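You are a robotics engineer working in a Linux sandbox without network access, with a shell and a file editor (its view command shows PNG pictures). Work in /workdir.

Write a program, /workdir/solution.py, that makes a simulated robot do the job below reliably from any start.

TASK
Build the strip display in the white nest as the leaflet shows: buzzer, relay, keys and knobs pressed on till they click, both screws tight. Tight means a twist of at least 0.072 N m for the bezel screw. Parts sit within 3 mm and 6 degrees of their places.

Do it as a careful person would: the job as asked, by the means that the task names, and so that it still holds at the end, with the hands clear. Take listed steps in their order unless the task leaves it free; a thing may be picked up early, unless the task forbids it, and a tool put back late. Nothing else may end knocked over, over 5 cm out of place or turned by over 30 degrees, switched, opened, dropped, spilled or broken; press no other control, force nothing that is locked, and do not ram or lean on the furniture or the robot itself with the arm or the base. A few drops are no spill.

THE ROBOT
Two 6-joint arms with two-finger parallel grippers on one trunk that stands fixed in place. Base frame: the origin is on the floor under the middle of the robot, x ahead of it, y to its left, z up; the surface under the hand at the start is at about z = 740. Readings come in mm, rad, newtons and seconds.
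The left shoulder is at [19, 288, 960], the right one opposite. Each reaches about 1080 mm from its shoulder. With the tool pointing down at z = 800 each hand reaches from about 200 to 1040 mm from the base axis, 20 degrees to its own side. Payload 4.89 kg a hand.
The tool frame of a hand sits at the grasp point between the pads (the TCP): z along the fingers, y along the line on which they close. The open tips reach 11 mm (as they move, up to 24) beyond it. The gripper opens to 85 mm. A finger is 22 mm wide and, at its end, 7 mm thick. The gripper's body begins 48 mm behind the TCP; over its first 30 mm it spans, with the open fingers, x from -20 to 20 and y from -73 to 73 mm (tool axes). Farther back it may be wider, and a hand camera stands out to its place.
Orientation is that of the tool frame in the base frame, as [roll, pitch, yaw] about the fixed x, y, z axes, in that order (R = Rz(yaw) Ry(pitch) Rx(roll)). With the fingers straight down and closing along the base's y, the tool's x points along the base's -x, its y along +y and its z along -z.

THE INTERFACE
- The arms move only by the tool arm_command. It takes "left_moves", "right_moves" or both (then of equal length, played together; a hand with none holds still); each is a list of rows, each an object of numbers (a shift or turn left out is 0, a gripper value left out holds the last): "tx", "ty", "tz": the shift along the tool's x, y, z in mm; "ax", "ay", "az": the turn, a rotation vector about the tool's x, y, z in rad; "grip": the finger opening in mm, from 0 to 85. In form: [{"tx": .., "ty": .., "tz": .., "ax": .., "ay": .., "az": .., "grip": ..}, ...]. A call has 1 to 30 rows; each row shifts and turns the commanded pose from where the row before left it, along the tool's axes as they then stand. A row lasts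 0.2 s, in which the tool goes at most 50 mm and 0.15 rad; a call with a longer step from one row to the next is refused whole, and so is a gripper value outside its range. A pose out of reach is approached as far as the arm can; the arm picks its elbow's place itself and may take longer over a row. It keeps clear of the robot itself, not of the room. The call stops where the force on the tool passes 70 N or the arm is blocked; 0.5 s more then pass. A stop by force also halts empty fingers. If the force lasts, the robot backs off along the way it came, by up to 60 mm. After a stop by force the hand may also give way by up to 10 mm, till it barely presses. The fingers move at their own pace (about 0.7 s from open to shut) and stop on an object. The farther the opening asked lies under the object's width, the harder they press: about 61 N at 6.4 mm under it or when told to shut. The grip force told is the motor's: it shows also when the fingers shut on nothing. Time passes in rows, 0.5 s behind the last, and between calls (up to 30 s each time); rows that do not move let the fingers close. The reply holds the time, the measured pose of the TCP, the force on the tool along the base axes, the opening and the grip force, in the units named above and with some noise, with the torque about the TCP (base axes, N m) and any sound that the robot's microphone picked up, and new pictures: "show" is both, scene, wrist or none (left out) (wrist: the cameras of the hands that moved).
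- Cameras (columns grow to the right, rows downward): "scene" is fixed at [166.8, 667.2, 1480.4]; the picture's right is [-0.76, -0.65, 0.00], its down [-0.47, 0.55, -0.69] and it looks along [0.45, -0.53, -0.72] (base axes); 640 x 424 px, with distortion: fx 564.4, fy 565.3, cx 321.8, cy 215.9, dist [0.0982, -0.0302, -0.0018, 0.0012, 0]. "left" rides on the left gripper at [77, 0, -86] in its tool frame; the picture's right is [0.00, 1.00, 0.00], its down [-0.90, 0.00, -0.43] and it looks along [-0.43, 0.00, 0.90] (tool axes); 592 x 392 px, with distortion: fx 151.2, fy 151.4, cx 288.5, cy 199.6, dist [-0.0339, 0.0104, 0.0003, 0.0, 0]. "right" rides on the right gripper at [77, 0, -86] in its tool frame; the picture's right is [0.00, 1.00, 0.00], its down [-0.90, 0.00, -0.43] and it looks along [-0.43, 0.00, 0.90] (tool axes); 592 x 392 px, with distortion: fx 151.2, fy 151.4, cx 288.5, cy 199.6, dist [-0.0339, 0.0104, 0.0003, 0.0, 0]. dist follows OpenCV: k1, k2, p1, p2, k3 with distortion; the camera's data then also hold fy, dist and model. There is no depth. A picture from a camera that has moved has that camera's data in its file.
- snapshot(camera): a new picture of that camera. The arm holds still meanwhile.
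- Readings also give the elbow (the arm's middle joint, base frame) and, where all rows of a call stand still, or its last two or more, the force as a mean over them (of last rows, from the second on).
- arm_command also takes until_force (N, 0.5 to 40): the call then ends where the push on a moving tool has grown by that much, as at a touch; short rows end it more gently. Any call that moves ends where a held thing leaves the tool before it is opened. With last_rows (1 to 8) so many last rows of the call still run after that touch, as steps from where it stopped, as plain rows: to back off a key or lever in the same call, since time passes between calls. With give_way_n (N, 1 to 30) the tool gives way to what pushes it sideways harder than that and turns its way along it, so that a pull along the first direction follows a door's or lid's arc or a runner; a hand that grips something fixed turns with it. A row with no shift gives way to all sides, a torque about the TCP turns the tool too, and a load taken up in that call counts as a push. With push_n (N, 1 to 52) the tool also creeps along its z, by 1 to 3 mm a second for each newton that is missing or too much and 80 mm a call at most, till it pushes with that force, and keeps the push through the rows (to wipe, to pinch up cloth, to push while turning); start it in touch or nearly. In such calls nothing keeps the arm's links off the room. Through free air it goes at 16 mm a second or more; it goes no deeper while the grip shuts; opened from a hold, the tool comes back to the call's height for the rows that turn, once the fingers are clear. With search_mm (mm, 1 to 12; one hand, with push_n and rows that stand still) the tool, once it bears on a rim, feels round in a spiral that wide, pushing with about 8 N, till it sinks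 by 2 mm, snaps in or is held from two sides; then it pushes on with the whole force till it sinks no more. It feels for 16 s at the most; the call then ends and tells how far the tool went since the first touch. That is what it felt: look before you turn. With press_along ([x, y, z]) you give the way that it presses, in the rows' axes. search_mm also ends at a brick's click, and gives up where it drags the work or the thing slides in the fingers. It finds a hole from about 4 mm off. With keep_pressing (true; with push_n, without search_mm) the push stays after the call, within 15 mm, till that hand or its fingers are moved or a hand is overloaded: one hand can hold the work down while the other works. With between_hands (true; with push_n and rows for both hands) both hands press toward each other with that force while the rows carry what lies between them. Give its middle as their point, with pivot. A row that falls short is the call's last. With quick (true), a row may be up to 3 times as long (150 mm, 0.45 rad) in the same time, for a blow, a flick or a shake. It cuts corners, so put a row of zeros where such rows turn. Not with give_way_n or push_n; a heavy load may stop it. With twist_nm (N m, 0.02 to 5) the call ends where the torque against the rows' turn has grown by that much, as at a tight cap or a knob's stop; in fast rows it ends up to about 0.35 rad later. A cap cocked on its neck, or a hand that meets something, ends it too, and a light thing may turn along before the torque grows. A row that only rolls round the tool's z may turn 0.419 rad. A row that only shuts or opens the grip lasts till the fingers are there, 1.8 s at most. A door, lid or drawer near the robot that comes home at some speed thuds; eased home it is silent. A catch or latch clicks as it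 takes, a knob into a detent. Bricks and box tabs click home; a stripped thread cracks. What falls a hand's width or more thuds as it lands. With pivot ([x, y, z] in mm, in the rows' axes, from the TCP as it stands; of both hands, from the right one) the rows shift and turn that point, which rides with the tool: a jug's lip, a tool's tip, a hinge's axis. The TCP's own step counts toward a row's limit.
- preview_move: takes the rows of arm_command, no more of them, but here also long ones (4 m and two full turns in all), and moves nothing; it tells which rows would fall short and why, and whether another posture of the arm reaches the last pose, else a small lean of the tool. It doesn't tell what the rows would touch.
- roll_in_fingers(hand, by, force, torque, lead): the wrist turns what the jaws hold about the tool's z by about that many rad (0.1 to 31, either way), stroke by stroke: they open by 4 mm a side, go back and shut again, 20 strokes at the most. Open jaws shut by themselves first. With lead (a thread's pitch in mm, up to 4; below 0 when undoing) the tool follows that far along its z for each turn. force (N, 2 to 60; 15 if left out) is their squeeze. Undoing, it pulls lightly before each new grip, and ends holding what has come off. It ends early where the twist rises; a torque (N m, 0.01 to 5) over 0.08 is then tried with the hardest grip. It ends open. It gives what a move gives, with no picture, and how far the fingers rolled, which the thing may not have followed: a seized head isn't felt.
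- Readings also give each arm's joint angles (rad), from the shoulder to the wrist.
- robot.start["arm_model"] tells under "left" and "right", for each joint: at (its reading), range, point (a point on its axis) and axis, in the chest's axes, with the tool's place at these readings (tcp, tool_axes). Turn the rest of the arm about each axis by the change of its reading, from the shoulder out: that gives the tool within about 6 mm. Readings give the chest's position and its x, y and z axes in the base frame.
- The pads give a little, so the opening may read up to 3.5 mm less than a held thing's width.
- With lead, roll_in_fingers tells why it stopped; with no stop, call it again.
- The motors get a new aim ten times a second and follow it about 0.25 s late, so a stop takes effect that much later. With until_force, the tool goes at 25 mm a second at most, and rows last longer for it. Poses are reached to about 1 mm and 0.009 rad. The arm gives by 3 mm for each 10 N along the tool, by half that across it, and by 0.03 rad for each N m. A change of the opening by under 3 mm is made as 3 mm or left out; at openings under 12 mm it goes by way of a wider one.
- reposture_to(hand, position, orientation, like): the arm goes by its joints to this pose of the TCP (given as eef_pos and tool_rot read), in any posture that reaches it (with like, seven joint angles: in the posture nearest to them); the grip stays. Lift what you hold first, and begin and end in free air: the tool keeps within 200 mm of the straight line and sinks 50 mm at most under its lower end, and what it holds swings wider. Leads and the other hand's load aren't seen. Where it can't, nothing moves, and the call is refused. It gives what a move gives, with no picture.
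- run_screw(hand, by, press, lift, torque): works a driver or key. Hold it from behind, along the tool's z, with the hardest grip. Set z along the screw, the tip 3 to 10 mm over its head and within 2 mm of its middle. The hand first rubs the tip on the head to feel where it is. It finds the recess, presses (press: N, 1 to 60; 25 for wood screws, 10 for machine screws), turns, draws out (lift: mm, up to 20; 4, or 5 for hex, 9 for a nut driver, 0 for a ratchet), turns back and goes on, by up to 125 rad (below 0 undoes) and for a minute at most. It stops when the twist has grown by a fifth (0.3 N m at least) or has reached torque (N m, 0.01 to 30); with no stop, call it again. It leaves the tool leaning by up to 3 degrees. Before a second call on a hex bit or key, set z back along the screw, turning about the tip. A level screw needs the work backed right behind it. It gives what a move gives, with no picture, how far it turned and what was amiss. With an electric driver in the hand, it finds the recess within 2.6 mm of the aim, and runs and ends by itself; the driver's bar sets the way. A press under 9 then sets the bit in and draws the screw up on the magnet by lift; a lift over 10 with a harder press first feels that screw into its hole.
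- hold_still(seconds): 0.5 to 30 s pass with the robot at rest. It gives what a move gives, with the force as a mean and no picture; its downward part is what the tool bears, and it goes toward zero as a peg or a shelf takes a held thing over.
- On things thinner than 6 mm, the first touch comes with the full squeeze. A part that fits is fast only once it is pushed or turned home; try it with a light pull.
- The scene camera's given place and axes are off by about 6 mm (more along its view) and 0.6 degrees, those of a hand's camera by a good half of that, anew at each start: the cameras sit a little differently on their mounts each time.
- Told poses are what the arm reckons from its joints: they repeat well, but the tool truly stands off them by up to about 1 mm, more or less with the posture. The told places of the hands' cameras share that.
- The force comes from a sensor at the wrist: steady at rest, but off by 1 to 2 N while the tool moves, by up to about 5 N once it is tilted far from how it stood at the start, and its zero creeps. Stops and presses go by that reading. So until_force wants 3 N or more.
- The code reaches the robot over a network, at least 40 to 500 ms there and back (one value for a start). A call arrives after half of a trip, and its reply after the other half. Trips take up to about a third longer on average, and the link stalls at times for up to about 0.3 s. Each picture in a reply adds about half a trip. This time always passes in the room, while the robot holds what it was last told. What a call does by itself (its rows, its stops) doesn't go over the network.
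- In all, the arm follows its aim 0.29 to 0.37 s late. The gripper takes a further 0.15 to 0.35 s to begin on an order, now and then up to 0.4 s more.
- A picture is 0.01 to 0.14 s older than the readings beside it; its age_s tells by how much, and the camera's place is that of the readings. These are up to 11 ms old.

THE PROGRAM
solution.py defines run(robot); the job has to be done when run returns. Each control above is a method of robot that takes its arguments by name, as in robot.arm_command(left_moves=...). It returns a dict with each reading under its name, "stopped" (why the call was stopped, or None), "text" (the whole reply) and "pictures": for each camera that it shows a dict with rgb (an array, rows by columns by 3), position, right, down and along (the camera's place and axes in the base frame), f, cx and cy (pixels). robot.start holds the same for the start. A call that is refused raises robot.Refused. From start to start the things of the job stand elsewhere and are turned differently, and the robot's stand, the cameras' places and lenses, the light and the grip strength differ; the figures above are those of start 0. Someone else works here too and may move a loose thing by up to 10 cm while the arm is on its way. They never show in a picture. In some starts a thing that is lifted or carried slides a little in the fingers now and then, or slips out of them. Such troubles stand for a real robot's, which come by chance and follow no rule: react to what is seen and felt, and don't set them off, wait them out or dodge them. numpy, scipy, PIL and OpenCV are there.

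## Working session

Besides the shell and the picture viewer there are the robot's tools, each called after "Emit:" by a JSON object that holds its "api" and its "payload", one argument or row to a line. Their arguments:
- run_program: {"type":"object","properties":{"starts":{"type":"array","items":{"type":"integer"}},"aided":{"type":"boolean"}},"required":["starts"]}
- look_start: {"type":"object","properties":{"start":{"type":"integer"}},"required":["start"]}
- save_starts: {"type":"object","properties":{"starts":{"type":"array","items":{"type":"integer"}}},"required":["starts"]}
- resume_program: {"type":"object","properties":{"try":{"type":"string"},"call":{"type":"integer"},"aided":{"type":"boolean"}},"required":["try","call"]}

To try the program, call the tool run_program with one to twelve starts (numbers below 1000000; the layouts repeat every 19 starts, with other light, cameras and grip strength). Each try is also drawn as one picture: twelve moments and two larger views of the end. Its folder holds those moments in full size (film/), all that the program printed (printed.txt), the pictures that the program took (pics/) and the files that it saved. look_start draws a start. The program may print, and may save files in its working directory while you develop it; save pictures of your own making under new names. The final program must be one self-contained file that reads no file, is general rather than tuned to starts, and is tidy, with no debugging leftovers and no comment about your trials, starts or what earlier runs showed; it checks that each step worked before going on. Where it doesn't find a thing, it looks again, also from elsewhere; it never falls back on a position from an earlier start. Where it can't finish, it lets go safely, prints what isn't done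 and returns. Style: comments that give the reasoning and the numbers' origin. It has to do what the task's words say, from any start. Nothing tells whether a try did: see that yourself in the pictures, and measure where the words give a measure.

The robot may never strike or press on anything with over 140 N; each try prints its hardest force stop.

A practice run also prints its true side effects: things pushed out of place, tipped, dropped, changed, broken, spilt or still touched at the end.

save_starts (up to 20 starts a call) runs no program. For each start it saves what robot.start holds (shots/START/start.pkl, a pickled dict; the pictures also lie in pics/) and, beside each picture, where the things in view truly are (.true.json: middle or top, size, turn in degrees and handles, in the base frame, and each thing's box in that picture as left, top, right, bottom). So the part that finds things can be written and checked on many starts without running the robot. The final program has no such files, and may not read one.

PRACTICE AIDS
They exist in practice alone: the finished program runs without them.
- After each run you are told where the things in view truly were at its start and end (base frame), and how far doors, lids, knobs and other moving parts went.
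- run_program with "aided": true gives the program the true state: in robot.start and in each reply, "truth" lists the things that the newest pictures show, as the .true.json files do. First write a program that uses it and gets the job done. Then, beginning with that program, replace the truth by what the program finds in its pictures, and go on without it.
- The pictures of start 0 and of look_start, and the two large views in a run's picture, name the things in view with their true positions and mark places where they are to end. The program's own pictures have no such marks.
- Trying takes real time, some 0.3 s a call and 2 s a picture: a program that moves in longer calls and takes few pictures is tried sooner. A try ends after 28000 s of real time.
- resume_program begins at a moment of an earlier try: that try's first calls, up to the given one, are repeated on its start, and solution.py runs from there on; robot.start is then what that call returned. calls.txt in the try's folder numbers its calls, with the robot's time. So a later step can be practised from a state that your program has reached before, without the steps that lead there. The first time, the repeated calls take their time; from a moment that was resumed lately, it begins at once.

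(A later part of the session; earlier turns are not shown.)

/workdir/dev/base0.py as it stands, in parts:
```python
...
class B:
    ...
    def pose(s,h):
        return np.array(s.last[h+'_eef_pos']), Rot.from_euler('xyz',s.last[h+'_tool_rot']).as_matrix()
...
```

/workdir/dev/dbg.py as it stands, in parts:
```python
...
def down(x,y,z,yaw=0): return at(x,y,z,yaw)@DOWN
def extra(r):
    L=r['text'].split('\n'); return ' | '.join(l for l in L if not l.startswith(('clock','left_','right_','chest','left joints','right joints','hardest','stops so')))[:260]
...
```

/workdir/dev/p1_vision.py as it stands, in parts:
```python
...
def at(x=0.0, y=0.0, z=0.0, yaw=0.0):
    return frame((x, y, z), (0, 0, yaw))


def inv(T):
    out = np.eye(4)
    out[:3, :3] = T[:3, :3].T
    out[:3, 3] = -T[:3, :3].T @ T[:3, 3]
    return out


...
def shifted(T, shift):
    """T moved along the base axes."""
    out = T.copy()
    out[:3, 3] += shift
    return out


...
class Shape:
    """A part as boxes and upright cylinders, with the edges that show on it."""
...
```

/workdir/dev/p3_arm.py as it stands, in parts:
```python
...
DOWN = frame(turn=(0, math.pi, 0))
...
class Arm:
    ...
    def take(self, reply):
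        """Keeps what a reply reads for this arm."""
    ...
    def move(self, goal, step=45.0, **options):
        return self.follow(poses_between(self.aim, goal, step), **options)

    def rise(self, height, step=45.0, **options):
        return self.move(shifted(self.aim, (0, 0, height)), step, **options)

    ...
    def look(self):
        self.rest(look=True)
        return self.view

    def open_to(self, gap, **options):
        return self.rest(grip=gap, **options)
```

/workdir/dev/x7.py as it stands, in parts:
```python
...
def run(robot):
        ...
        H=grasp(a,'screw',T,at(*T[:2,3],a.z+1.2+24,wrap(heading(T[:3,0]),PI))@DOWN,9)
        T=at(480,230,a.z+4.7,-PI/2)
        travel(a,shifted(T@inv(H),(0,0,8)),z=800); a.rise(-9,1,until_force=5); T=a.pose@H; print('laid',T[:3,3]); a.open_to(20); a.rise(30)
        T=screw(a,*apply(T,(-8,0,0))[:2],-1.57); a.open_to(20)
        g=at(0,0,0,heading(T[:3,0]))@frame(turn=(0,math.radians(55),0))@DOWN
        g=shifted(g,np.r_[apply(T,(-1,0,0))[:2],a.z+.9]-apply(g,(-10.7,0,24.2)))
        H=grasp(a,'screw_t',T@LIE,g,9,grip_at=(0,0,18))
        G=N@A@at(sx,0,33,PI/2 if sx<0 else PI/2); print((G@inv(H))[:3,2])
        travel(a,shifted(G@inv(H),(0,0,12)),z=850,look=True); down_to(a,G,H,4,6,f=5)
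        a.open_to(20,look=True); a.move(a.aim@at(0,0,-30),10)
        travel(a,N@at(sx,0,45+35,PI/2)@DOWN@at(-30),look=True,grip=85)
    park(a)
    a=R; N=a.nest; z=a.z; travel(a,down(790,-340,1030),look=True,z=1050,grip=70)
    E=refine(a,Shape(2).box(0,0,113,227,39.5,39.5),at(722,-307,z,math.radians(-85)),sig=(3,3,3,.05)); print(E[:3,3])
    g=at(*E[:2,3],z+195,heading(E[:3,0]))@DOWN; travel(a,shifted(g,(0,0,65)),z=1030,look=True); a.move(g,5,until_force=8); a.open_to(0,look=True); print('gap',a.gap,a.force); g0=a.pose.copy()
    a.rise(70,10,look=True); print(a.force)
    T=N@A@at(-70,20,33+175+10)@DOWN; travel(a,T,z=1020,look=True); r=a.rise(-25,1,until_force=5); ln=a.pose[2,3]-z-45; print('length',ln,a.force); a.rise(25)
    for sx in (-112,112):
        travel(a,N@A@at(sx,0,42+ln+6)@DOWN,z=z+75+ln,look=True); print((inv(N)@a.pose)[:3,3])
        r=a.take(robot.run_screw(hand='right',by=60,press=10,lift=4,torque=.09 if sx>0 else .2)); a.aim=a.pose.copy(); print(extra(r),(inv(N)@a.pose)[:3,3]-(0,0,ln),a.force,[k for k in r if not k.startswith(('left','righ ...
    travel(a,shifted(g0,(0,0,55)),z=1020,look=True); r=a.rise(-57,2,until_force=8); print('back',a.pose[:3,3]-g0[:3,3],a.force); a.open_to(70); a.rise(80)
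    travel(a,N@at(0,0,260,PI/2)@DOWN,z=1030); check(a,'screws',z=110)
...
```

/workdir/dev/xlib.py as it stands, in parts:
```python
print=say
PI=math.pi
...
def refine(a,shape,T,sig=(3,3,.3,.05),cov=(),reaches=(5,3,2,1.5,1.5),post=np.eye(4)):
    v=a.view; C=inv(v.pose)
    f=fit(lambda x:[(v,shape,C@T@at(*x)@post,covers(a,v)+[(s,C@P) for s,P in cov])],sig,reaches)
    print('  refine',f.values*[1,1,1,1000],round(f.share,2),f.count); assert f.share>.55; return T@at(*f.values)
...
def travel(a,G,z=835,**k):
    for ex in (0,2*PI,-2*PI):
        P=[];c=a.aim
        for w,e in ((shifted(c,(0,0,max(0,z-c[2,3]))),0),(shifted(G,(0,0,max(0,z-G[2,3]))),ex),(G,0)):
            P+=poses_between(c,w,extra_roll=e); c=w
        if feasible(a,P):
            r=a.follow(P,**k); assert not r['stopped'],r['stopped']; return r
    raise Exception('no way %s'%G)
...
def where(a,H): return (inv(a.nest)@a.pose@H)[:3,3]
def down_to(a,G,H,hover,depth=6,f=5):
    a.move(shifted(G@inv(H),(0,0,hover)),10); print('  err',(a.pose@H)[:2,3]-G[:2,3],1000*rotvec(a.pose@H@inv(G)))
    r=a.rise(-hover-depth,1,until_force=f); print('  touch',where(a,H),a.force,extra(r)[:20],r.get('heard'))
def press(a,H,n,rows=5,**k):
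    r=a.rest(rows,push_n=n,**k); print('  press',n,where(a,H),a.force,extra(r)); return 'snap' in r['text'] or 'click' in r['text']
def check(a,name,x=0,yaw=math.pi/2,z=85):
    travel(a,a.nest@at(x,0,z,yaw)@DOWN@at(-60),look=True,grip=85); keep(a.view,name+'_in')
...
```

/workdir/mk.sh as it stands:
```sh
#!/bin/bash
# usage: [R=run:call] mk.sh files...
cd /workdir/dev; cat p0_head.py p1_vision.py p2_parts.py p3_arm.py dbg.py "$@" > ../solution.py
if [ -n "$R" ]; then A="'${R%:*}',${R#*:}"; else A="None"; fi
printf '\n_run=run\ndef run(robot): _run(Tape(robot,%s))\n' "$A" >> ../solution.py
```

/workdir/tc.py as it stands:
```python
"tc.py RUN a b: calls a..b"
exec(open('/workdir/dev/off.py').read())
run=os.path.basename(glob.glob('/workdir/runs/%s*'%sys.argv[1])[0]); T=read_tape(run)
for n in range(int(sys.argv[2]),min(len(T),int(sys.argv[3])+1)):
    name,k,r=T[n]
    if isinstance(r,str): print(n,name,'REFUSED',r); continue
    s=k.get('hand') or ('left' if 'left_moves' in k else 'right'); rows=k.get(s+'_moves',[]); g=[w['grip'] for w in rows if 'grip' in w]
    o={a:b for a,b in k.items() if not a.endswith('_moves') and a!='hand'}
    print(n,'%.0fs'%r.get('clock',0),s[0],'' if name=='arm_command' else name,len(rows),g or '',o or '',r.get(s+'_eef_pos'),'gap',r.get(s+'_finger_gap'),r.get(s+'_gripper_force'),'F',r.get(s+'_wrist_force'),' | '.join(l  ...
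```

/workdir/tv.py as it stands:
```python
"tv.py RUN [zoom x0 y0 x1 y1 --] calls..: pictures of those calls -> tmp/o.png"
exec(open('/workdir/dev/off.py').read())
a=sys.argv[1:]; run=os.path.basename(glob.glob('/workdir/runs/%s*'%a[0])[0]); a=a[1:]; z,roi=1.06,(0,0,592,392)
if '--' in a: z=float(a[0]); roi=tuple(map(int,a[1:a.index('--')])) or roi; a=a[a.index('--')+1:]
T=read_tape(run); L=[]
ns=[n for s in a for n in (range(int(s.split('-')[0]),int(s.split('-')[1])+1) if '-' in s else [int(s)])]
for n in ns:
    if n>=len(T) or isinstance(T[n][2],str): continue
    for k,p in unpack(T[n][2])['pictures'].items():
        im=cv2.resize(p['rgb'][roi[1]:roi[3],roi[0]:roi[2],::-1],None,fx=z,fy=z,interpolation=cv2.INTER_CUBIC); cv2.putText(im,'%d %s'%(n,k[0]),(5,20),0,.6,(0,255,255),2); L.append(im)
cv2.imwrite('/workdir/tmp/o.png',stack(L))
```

View /workdir/tmp/o.png

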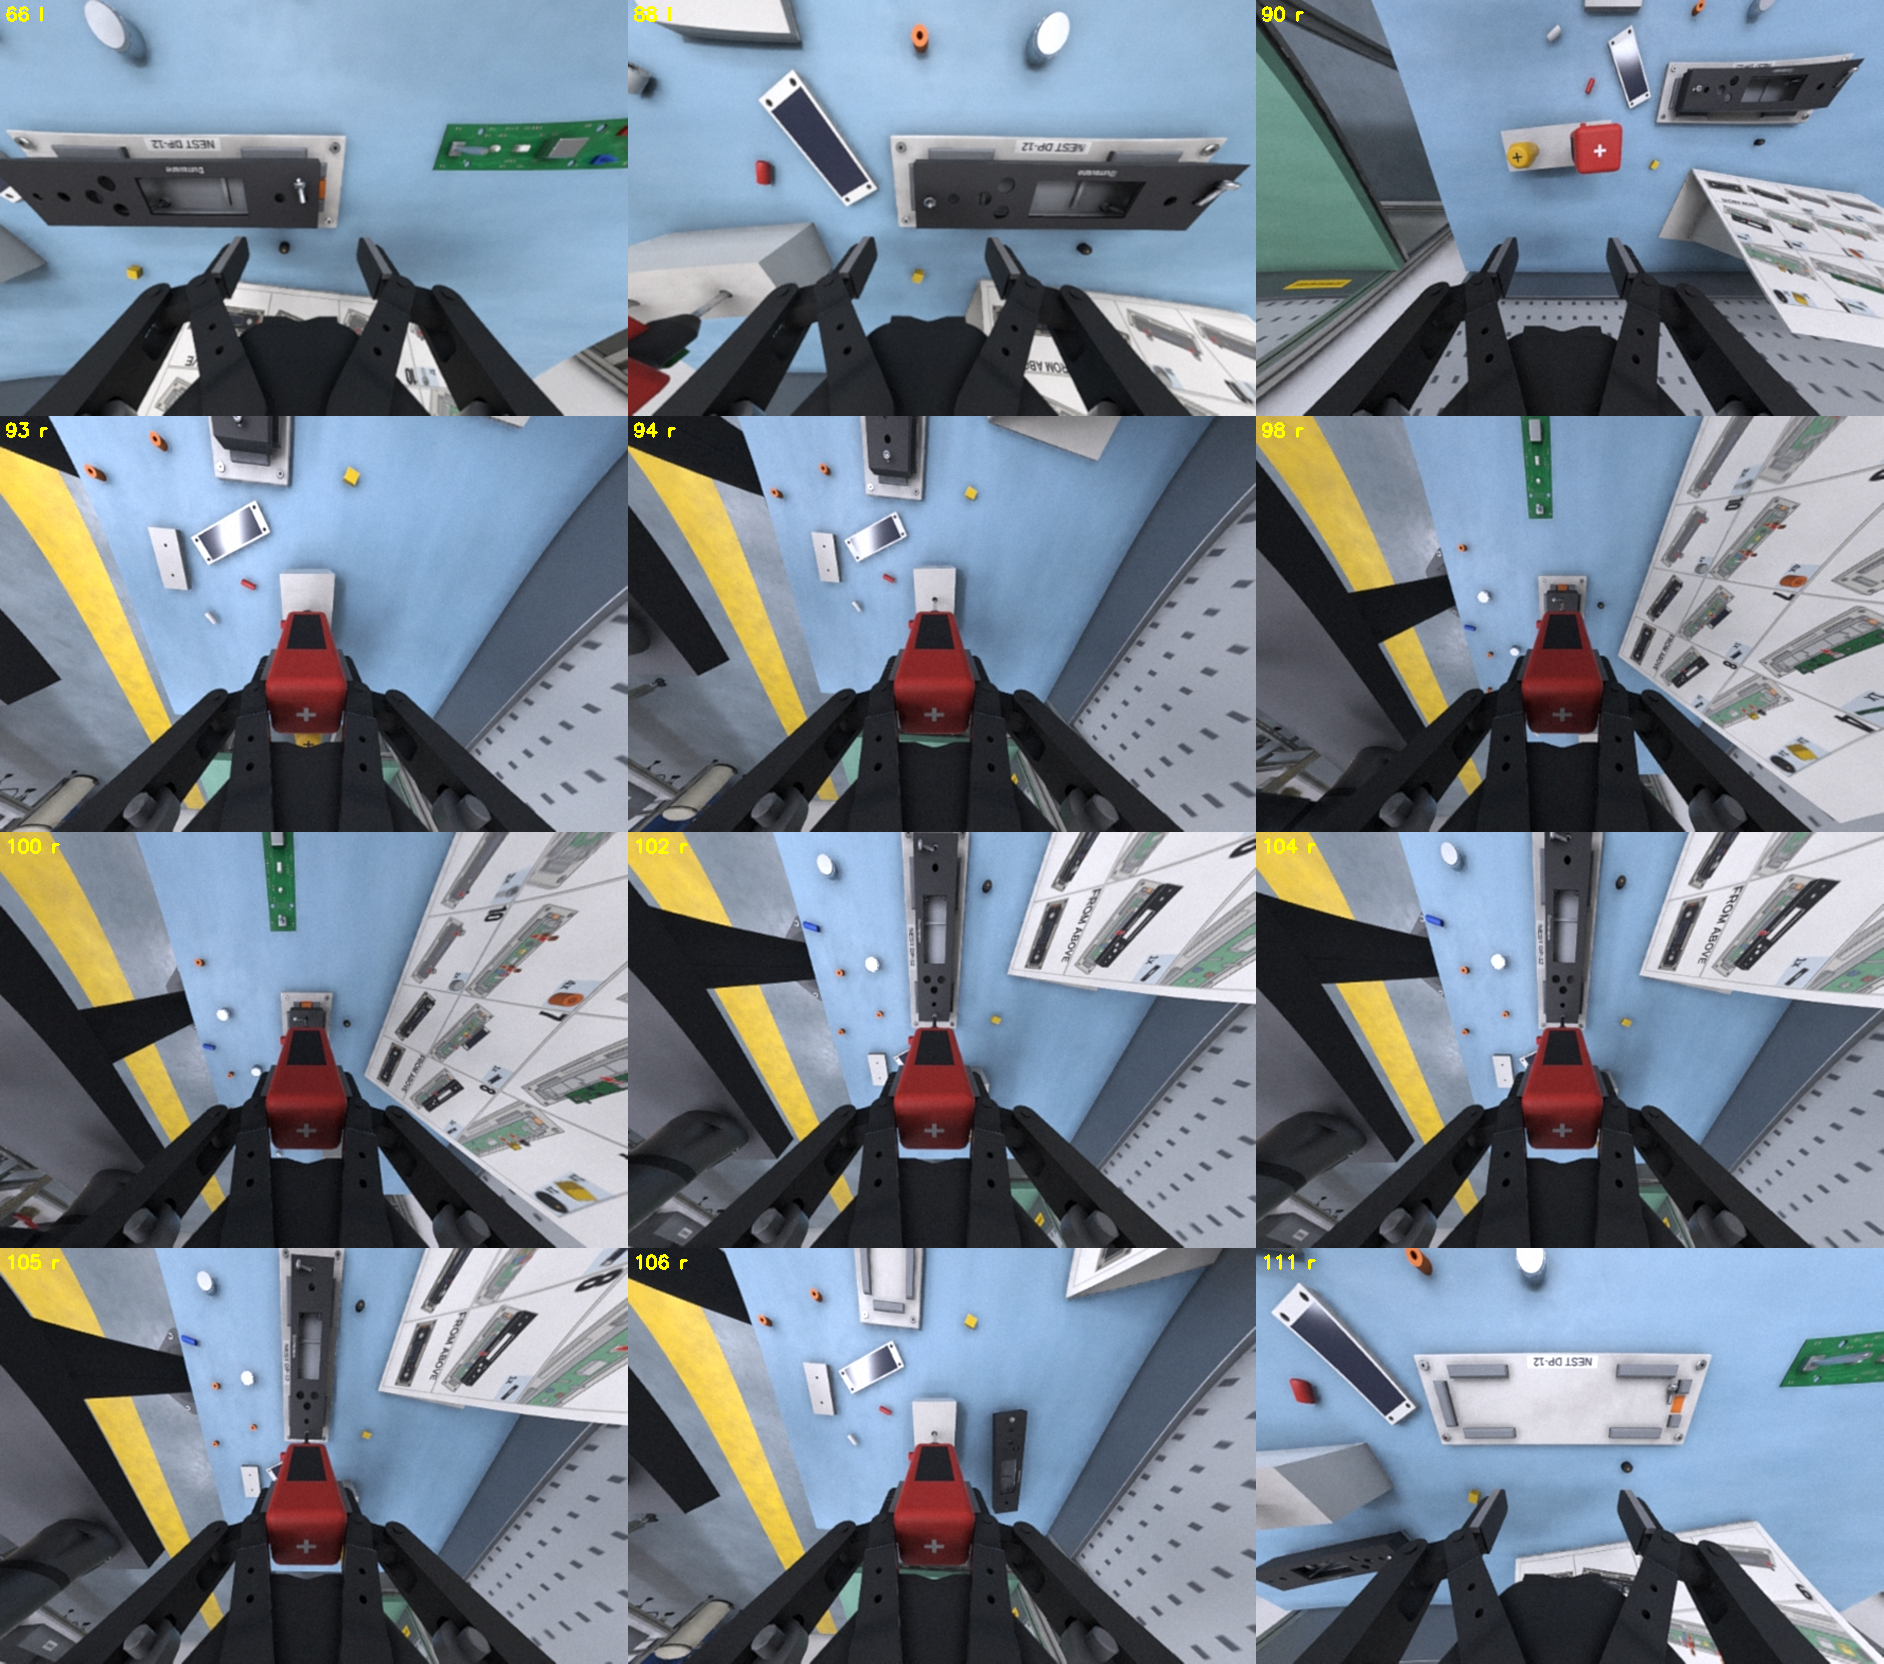

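```bash
cd /workdir
python3 - <<'E'
s=open('/workdir/dev/x7.py').read()
s=s.replace("down_to(a,G,H,4,6,f=5)","down_to(a,G,H,4,6,f=5)\n        if where(a,H)[2]>41: press(a,H,8,search_mm=3,press_along=list(map(float,H[:3,:3]@[0,0,-1])))")
s=s[:s.index("    E=refine(a,Shape(2).box")]
s+='''    E=at(731.7,-389.7,z)
    travel(a,down(790,-390,1000),look=True,z=1030); travel(a,down(760,-440,985,-1.57),look=True,z=1000); travel(a,down(720,-390,985,0),look=True,z=1000)
    g=at(*E[:2,3],z+165,0)@DOWN; travel(a,shifted(g,(0,0,65)),z=990,look=True,grip=50); a.move(g,5,until_force=8); a.open_to(0,look=True); print('gap',a.gap,a.force); g0=a.pose.copy()
    a.rise(90,10,look=True); print(a.force)
    T=N@A@at(-70,20,33+165+10,PI/2)@DOWN; travel(a,down(600,-390,1000),z=1000); travel(a,T,z=1000,look=True); r=a.rise(-35,1,until_force=5); ln=a.pose[2,3]-z-45; print('length',ln,a.force,r['stopped']); a.rise(25)
    for sx in (-112,112):
        travel(a,N@A@at(sx,0,42+ln+6,PI/2)@DOWN,z=z+75+ln,look=True); print((inv(N)@a.pose)[:3,3])
        for k in range(6):
            r=a.take(robot.run_screw(hand='right',by=120,press=10,lift=4,torque=.1)); a.aim=a.pose.copy(); print(extra(r),(inv(N)@a.pose)[:3,3]-(0,0,ln),a.force,r['right_moment'],r['right_tool_rot'],r['clock'])
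            if 'twist' in (r['stopped'] or '') or 'torque' in (r['stopped'] or ''): break
        a.look(); a.rise(6,2,look=True); print(a.force); a.rise(20,look=True); print(a.force)
    travel(a,down(600,-390,1000),z=1000); travel(a,shifted(g0,(0,0,80)),z=1000,look=True); r=a.rise(-82,2,until_force=8); print('back',a.pose[:3,3]-g0[:3,3],a.force); a.open_to(50); a.rise(100)
    travel(a,N@at(0,0,260,PI/2)@DOWN,z=1030); check(a,'screws',z=110)
'''
open('/workdir/dev/x8.py','w').write(s)
E
./mk.sh xlib.py x8.py
```

```text
(no output)
```

Emit:
{"api": "run_program", "payload": {
  "starts": [0]
}}

```text
start 0: the program crashed; ended at 95 s after 34 calls; force stops 0; side effects: none; picture: runs/020_start0/film.png
truly, at the start (base frame, mm): rear housing middle [690.0, 324.0, 755.0], turned -103.0 degrees; circuit board middle [594.0, 350.0, 757.0], turned 91.0 degrees; orange spacer middle [455.0, -40.0, 745.0], turned -80.0 degrees; orange spacer middle [429.0, -160.0, 745.0], turned 143.0 degrees; orange spacer middle [520.0, -121.0, 745.0], turned 100.0 degrees; orange spacer middle [447.0, 200.0, 745.0], turned 54.0 degrees; screen module middle [599.0, -215.0, 744.0], turned -151.0 degrees; front bezel middle [505.0, 305.0, 752.0], turned -90.0 degrees; round buzzer middle [718.0, 88.0, 745.0], turned -45.0 degrees; yellow relay middle [767.0, -131.0, 745.0], turned -20.0 degrees; red key cap middle [622.0, -288.0, 745.0], turned 157.0 degrees; blue key cap middle [422.0, 34.0, 745.0], turned 164.0 degrees; white key cap middle [550.0, -356.0, 745.0], turned -55.0 degrees; bezel screw middle [536.0, 59.0, 743.0], turned 120.0 degrees; bezel screw middle [403.0, -34.0, 743.0], turned -131.0 degrees; silver knob middle [472.0, 107.0, 747.0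], turned -19.0 degrees
truly, at the end (base frame, mm): rear housing middle [635.0, 7.0, 767.0], turned -90.0 degrees; circuit board middle [594.0, 350.0, 757.0], turned 91.0 degrees; orange spacer middle [455.0, -40.0, 745.0], turned -80.0 degrees; orange spacer middle [429.0, -160.0, 745.0], turned 143.0 degrees; orange spacer middle [520.0, -121.0, 745.0], turned 100.0 degrees; orange spacer middle [447.0, 200.0, 745.0], turned 54.0 degrees; screen module middle [599.0, -215.0, 744.0], turned -151.0 degrees; front bezel middle [523.0, 400.0, 752.0], turned -89.0 degrees; round buzzer middle [718.0, 88.0, 745.0], turned -45.0 degrees; yellow relay middle [767.0, -131.0, 745.0], turned -20.0 degrees; red key cap middle [622.0, -288.0, 745.0], turned 157.0 degrees; blue key cap middle [422.0, 34.0, 745.0], turned 164.0 degrees; white key cap middle [550.0, -356.0, 745.0], turned -55.0 degrees; bezel screw middle [536.0, 59.0, 743.0], turned 120.0 degrees; bezel screw middle [403.0, -34.0, 743.0], turned -131.0 degrees; silver knob middle [472.0, 107.0, 747.0], turned -19.0 degrees
#11 mount [ 78.18   0.18 -87.51] [634.8    0.21 740.2 ] 0.9957519116397621
#22 mount [ 77.36   2.74 -90.1 ] [635.14   0.59 739.1 ] 0.9932088285229203
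#23   refine [-0.    0.05  0.57 -7.31] 1.0 186
#26 housing gap 51.1 35.9 [0.3 0.2 0.6] [ 0.02  0.01 24.7 ]
#28   inhand [ 0.23 -0.28 -0.25 -7.74  5.11 -2.27] 0.95 184
#29   err [ 0.39 -0.39] [ 1.96 -3.1  -2.86]
#30   touch [-0.06  0.04 11.95] [ 0.6 -0.2 -1.8] stopped in row 18 (l None
#33   refine [-0.5   0.24 -0.05  0.88] 1.0 331
#34   refine [ 3.79  1.42 -0.26 13.75] 0.36 352
Traceback (most recent call last):
  File "solution.py", line 669, in run
    def run(robot): _run(Tape(robot,None))
                    ~~~~^^^^^^^^^^^^^^^^^^
  File "solution.py", line 635, in run
    H=pick(a,'bezel',at(505,305,z,-PI/2),(0,0,0),along,58,10)
  File "solution.py", line 597, in pick
    over(a,name,T,yaw(T),width+12); T=refine(a,SHAPES[kind or name],T); T[2,3]=a.z
                                      ~~~~~~^^^^^^^^^^^^^^^^^^^^^^^^^^
  File "solution.py", line 570, in refine
    print('  refine',f.values*[1,1,1,1000],round(f.share,2),f.count); assert f.share>.55; return T@at(*f.values)
                                                                             ^^^^^^^^^^^
AssertionError
```

```bash
cd /workdir; sed -i "s/at(505,305,z,-PI\/2)/at(523,400,z,math.radians(-89))/" dev/x8.py; R=020_start0:33 ./mk.sh xlib.py x8.py
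```

```text
(no output)
```

Emit:
{"api": "resume_program", "payload": {
  "try": "020_start0",
  "call": 33
}}

```text
start 0: the program crashed; ended at 95 s after 1 calls; force stops 0; side effects: none; picture: runs/021_start0/film.png
truly, at the start (base frame, mm): rear housing middle [690.0, 324.0, 755.0], turned -103.0 degrees; circuit board middle [594.0, 350.0, 757.0], turned 91.0 degrees; orange spacer middle [455.0, -40.0, 745.0], turned -80.0 degrees; orange spacer middle [429.0, -160.0, 745.0], turned 143.0 degrees; orange spacer middle [520.0, -121.0, 745.0], turned 100.0 degrees; orange spacer middle [447.0, 200.0, 745.0], turned 54.0 degrees; screen module middle [599.0, -215.0, 744.0], turned -151.0 degrees; front bezel middle [505.0, 305.0, 752.0], turned -90.0 degrees; round buzzer middle [718.0, 88.0, 745.0], turned -45.0 degrees; yellow relay middle [767.0, -131.0, 745.0], turned -20.0 degrees; red key cap middle [622.0, -288.0, 745.0], turned 157.0 degrees; blue key cap middle [422.0, 34.0, 745.0], turned 164.0 degrees; white key cap middle [550.0, -356.0, 745.0], turned -55.0 degrees; bezel screw middle [536.0, 59.0, 743.0], turned 120.0 degrees; bezel screw middle [403.0, -34.0, 743.0], turned -131.0 degrees; silver knob middle [472.0, 107.0, 747.0], turned -19.0 degrees
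truly, at the end (base frame, mm): rear housing middle [635.0, 7.0, 767.0], turned -90.0 degrees; circuit board middle [594.0, 350.0, 757.0], turned 91.0 degrees; orange spacer middle [455.0, -40.0, 745.0], turned -80.0 degrees; orange spacer middle [429.0, -160.0, 745.0], turned 143.0 degrees; orange spacer middle [520.0, -121.0, 745.0], turned 100.0 degrees; orange spacer middle [447.0, 200.0, 745.0], turned 54.0 degrees; screen module middle [599.0, -215.0, 744.0], turned -151.0 degrees; front bezel middle [523.0, 400.0, 752.0], turned -89.0 degrees; round buzzer middle [718.0, 88.0, 745.0], turned -45.0 degrees; yellow relay middle [767.0, -131.0, 745.0], turned -20.0 degrees; red key cap middle [622.0, -288.0, 745.0], turned 157.0 degrees; blue key cap middle [422.0, 34.0, 745.0], turned 164.0 degrees; white key cap middle [550.0, -356.0, 745.0], turned -55.0 degrees; bezel screw middle [536.0, 59.0, 743.0], turned 120.0 degrees; bezel screw middle [403.0, -34.0, 743.0], turned -131.0 degrees; silver knob middle [472.0, 107.0, 747.0], turned -19.0 degrees
#34   refine [-4.35 -1.4   0.78 -0.91] 0.32 360
Traceback (most recent call last):
  File "solution.py", line 669, in run
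    def run(robot): _run(Tape(robot,'020_start0',33))
                    ~~~~^^^^^^^^^^^^^^^^^^^^^^^^^^^^^
  File "solution.py", line 635, in run
    H=pick(a,'bezel',at(523,400,z,math.radians(-89)),(0,0,0),along,58,10)
  File "solution.py", line 597, in pick
    over(a,name,T,yaw(T),width+12); T=refine(a,SHAPES[kind or name],T); T[2,3]=a.z
                                      ~~~~~~^^^^^^^^^^^^^^^^^^^^^^^^^^
  File "solution.py", line 570, in refine
    print('  refine',f.values*[1,1,1,1000],round(f.share,2),f.count); assert f.share>.55; return T@at(*f.values)
                                                                             ^^^^^^^^^^^
AssertionError
```

```bash
cd /workdir; python3 tv.py 020 33 34; cp tmp/o.png tmp/a.png;  python3 tv.py 021 34; python3 -c "
import cv2,numpy as np
cv2.imwrite('tmp/o.png',np.hstack([cv2.imread('tmp/a.png'),cv2.imread('tmp/o.png')]))"; python3 tc.py 021 33 34; python3 tc.py 020 33 34
```

```text
33 90s l  15 [85.0] {'show': 'wrist'} [695.3, 1.1, 824.5] gap 85.2 0.1 F [0.3, -0.4, -0.3] 
34 95s l  15 [70.0] {'show': 'wrist'} [523.9, 340.0, 795.2] gap 70.4 0.0 F [-0.3, -0.1, 0.4] 
33 90s l  15 [85.0] {'show': 'wrist'} [695.3, 1.1, 824.5] gap 85.2 0.1 F [0.3, -0.4, -0.3] 
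34 94s l  15 [70.0] {'show': 'wrist'} [505.4, 245.4, 795.4] gap 70.4 0.1 F [0.0, 0.0, 0.2] 
```

View /workdir/tmp/o.png

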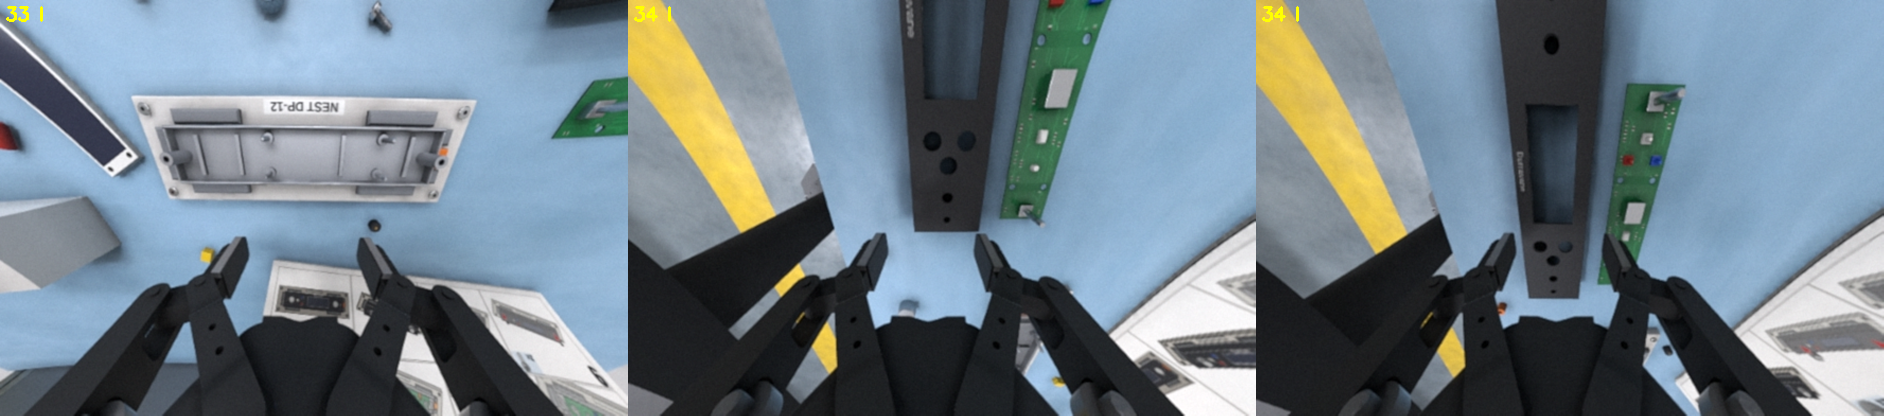

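```bash
cd /workdir; sed -i "s/    H=pick(a,'bezel',at(523/    over(a,'b',at(523,400),-1.55,70); H=pick(a,'bezel',at(523/" dev/x8.py; R=021_start0:34 ./mk.sh xlib.py x8.py
```

```text
(no output)
```

Emit:
{"api": "resume_program", "payload": {
  "try": "021_start0",
  "call": 34
}}

```text
start 0: the program ran to its end; ended at 671 s after 92 calls; force stops 0; side effects: none; picture: runs/022_start0/film.png
truly, at the start (base frame, mm): rear housing middle [690.0, 324.0, 755.0], turned -103.0 degrees; circuit board middle [594.0, 350.0, 757.0], turned 91.0 degrees; orange spacer middle [455.0, -40.0, 745.0], turned -80.0 degrees; orange spacer middle [429.0, -160.0, 745.0], turned 143.0 degrees; orange spacer middle [520.0, -121.0, 745.0], turned 100.0 degrees; orange spacer middle [447.0, 200.0, 745.0], turned 54.0 degrees; screen module middle [599.0, -215.0, 744.0], turned -151.0 degrees; front bezel middle [505.0, 305.0, 752.0], turned -90.0 degrees; round buzzer middle [718.0, 88.0, 745.0], turned -45.0 degrees; yellow relay middle [767.0, -131.0, 745.0], turned -20.0 degrees; red key cap middle [622.0, -288.0, 745.0], turned 157.0 degrees; blue key cap middle [422.0, 34.0, 745.0], turned 164.0 degrees; white key cap middle [550.0, -356.0, 745.0], turned -55.0 degrees; bezel screw middle [536.0, 59.0, 743.0], turned 120.0 degrees; bezel screw middle [403.0, -34.0, 743.0], turned -131.0 degrees; silver knob middle [472.0, 107.0, 747.0], turned -19.0 degrees
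truly, at the end (base frame, mm): rear housing middle [635.0, 6.0, 767.0], turned -90.0 degrees; circuit board middle [594.0, 350.0, 757.0], turned 91.0 degrees; orange spacer middle [520.0, -121.0, 745.0], turned 100.0 degrees; orange spacer middle [447.0, 200.0, 745.0], turned 54.0 degrees; screen module middle [603.0, -224.0, 744.0], turned -152.0 degrees; front bezel middle [635.0, 1.0, 773.0], turned -90.0 degrees; round buzzer middle [718.0, 88.0, 745.0], turned -45.0 degrees; yellow relay middle [767.0, -131.0, 745.0], turned -20.0 degrees; red key cap middle [622.0, -288.0, 745.0], turned 157.0 degrees; white key cap middle [550.0, -356.0, 745.0], turned -55.0 degrees; bezel screw middle [635.0, 112.0, 779.0], turned -142.0 degrees; bezel screw middle [636.0, -112.0, 784.0], turned -158.0 degrees; silver knob middle [520.0, -26.0, 747.0], turned -132.0 degrees; leaflet middle [900.0, 153.0, 873.0], turned -98.0 degrees; way bar (green end pushed in: it drives in; red: o middle [718.0, -306.0, 848.0], slid to 5.0 (shut -5.0, open 5.0); electric cross screwdriver middle [723.0, -305.0, 899.0], turned -85.0 degrees
truly, parts that move: way bar (green end pushed in: it drives in; red: o slides from -5 (shut) to 5 (open) mm: 5 at the start, 5 to 5 on the way, 5 at the end
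0.39 20.39]
#46 screw [532.29  53.26   4.2 ] 164.3393529925878 538.3406
#50 screw gap 8.7 46.4 [ 0.3 -0.3  0.4] [ 0.22  0.34 21.1 ]
#53 laid [479.92 230.02 744.3 ]
#56 screw [480.58 229.19   4.76] 119.7316319570125 573.36926
#60 screw_t gap 8.7 48.9 [ 2.3 -0.6 -0.1] [-0.54  0.09 38.24]
#61 [ 0.44 -0.   -0.9 ]
#63   err [-0.01 -0.04] [ 1.25 -0.88  0.44]
#64   touch [-112.36    0.34   39.61] [-0.5  0.9  0.1]  None
#68 screw [410.61 -32.98   0.04] 128.22251872760518 344.5224
#72 screw gap 8.7 47.1 [0.4 0.3 0. ] [ 0.3   0.25 20.8 ]
#75 laid [480.39 229.75 744.  ]
#78 screw [481.1  228.45   4.72] 129.16715197024092 521.06213
#82 screw_t gap 8.7 47.4 [ 2.5  0.  -0.4] [-0.39  0.18 37.64]
#83 [ 0.44  0.   -0.9 ]
#85   err [0.5  0.19] [-1.59 -1.69  4.03]
#86   touch [111.01   0.54  39.93] [-0.2  0.8 -0.2]  None
#97 gap 31.3 [ 0.1 -0.1  0.5]
#98 [ 0.5 -0.5 -0.8]
#101 length 158.10000000000002 [ 0.3 -0.5  1.4] stopped in row 21 (right hand): the force on the tool changed by as much as was asked; the commanded pose now lies on the row's line, as far along as the tool got
#103 [-112.59   -0.29  218.1 ]
#104 turned: 12.793 [-111.79   -1.49   54.  ] [ 0.6  0.1 -0.5] [-0.04, 0.09, -0.01] [3.14, 0.002, 1.379] 333.3
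#105 turned: 15.83 [-111.39   -0.59   52.  ] [ 0.3  0.1 -0.3] [-0.02, 0.07, 0.01] [-3.141, 0.002, 1.719] 385.4
#106 turned: 9.791 | stopped: the twist has grown [-110.89   -1.39   45.5 ] [ 0.2 -0.1  1.6] [0.04, 0.08, -0.11] [3.138, -0.002, 1.443] 419.0
#108 [ 0.2 -0.6 -2.6]
#109 [ 0.   0.3 -2.7]
#110 [111.51   1.19 218.1 ]
#111 turned: 3.334 | stopped: the bit has left its recess [120.41 -32.91  11.8 ] [0.2 0.4 1.1] [-0.05, 0.16, 0.02] [-3.105, 0.218, 1.438] 465.2
#112 turned: 0.733 | stopped: the bit has slid off the head [104.41 -27.61   6.5 ] [ 0.6  0.3 -0.4] [-0.02, 0.1, -0.01] [-2.885, 0.164, 2.771] 505.9
#113 turned: 0.559 | stopped: the bit has slid off the head [ 96.21 -50.21  -1.  ] [ 0.6  0.5 -0.6] [-0.07, 0.09, 0.0] [-3.128, -0.166, -1.409] 537.2
#114 turned: 0.681 | stopped: the bit has left its recess [119.91 -49.41  -4.9 ] [0.4 1.  1.2] [-0.06, 0.06, 0.01] [-3.131, 0.485, 1.723] 562.3
#115 turned: 0.716 | stopped: the bit has left its recess [112.01 -48.61 -25.7 ] [0.4 1.1 1.1] [-0.08, 0.07, -0.01] [-2.777, -0.213, -2.201] 595.2
#116 turned: 0.873 | stopped: the bit has left its recess [141.7  -63.41  -9.5 ] [1.  1.5 2.2] [-0.09, 0.07, -0.05] [2.967, 0.553, 1.573] 646.6
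#118 [0.8 1.2 0.4]
#119 [0.4 1.5 0.3]
#122 back [ 1.  -0.1 56.9] [0.5 0.4 2.1]
```

```bash
cd /workdir; python3 tc.py 022 103 111 300 | cut -c1-330; python3 tv.py 022 2.1 150 60 450 330 -- 67 93 97 98 103 107 108 109 110 117 121 126
```

```text
103 278s r  5  {'show': 'wrist'} [634.5, 112.8, 958.3] gap 30.4 61.2 F [0.3, -0.6, 0.0] 
104 333s r run_screw 0  {'by': 120, 'press': 10, 'lift': 4, 'torque': 0.1} [633.3, 112.0, 952.3] gap 30.4 60.3 F [0.6, 0.1, -0.5] turned: 12.793
105 385s r run_screw 0  {'by': 120, 'press': 10, 'lift': 4, 'torque': 0.1} [634.2, 111.6, 950.3] gap 30.4 60.6 F [0.3, 0.1, -0.3] turned: 15.83
106 419s r run_screw 0  {'by': 120, 'press': 10, 'lift': 4, 'torque': 0.1} [633.4, 111.1, 943.8] gap 29.4 60.9 F [0.2, -0.1, 1.6] turned: 9.791 | stopped: the twist has grown
107 420s r  2  {'show': 'wrist'} [633.5, 111.2, 943.8] gap 29.4 60.4 F [0.3, -0.3, 0.7] 
108 422s r  4  {'show': 'wrist'} [633.5, 111.1, 949.6] gap 29.4 60.6 F [0.2, -0.6, -2.6] 
109 424s r  2  {'show': 'wrist'} [633.4, 110.8, 969.8] gap 29.4 60.7 F [0.0, 0.3, -2.7] 
110 428s r  16  {'show': 'wrist'} [636.0, -111.3, 958.3] gap 26.7 60.4 F [0.7, 0.4, -0.4] 
111 465s r run_screw 0  {'by': 120, 'press': 10, 'lift': 4, 'torque': 0.1} [601.9, -120.2, 910.1] gap 26.7 61.1 F [0.2, 0.4, 1.1] turned: 3.334 | stopped: the bit has left its recess
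```

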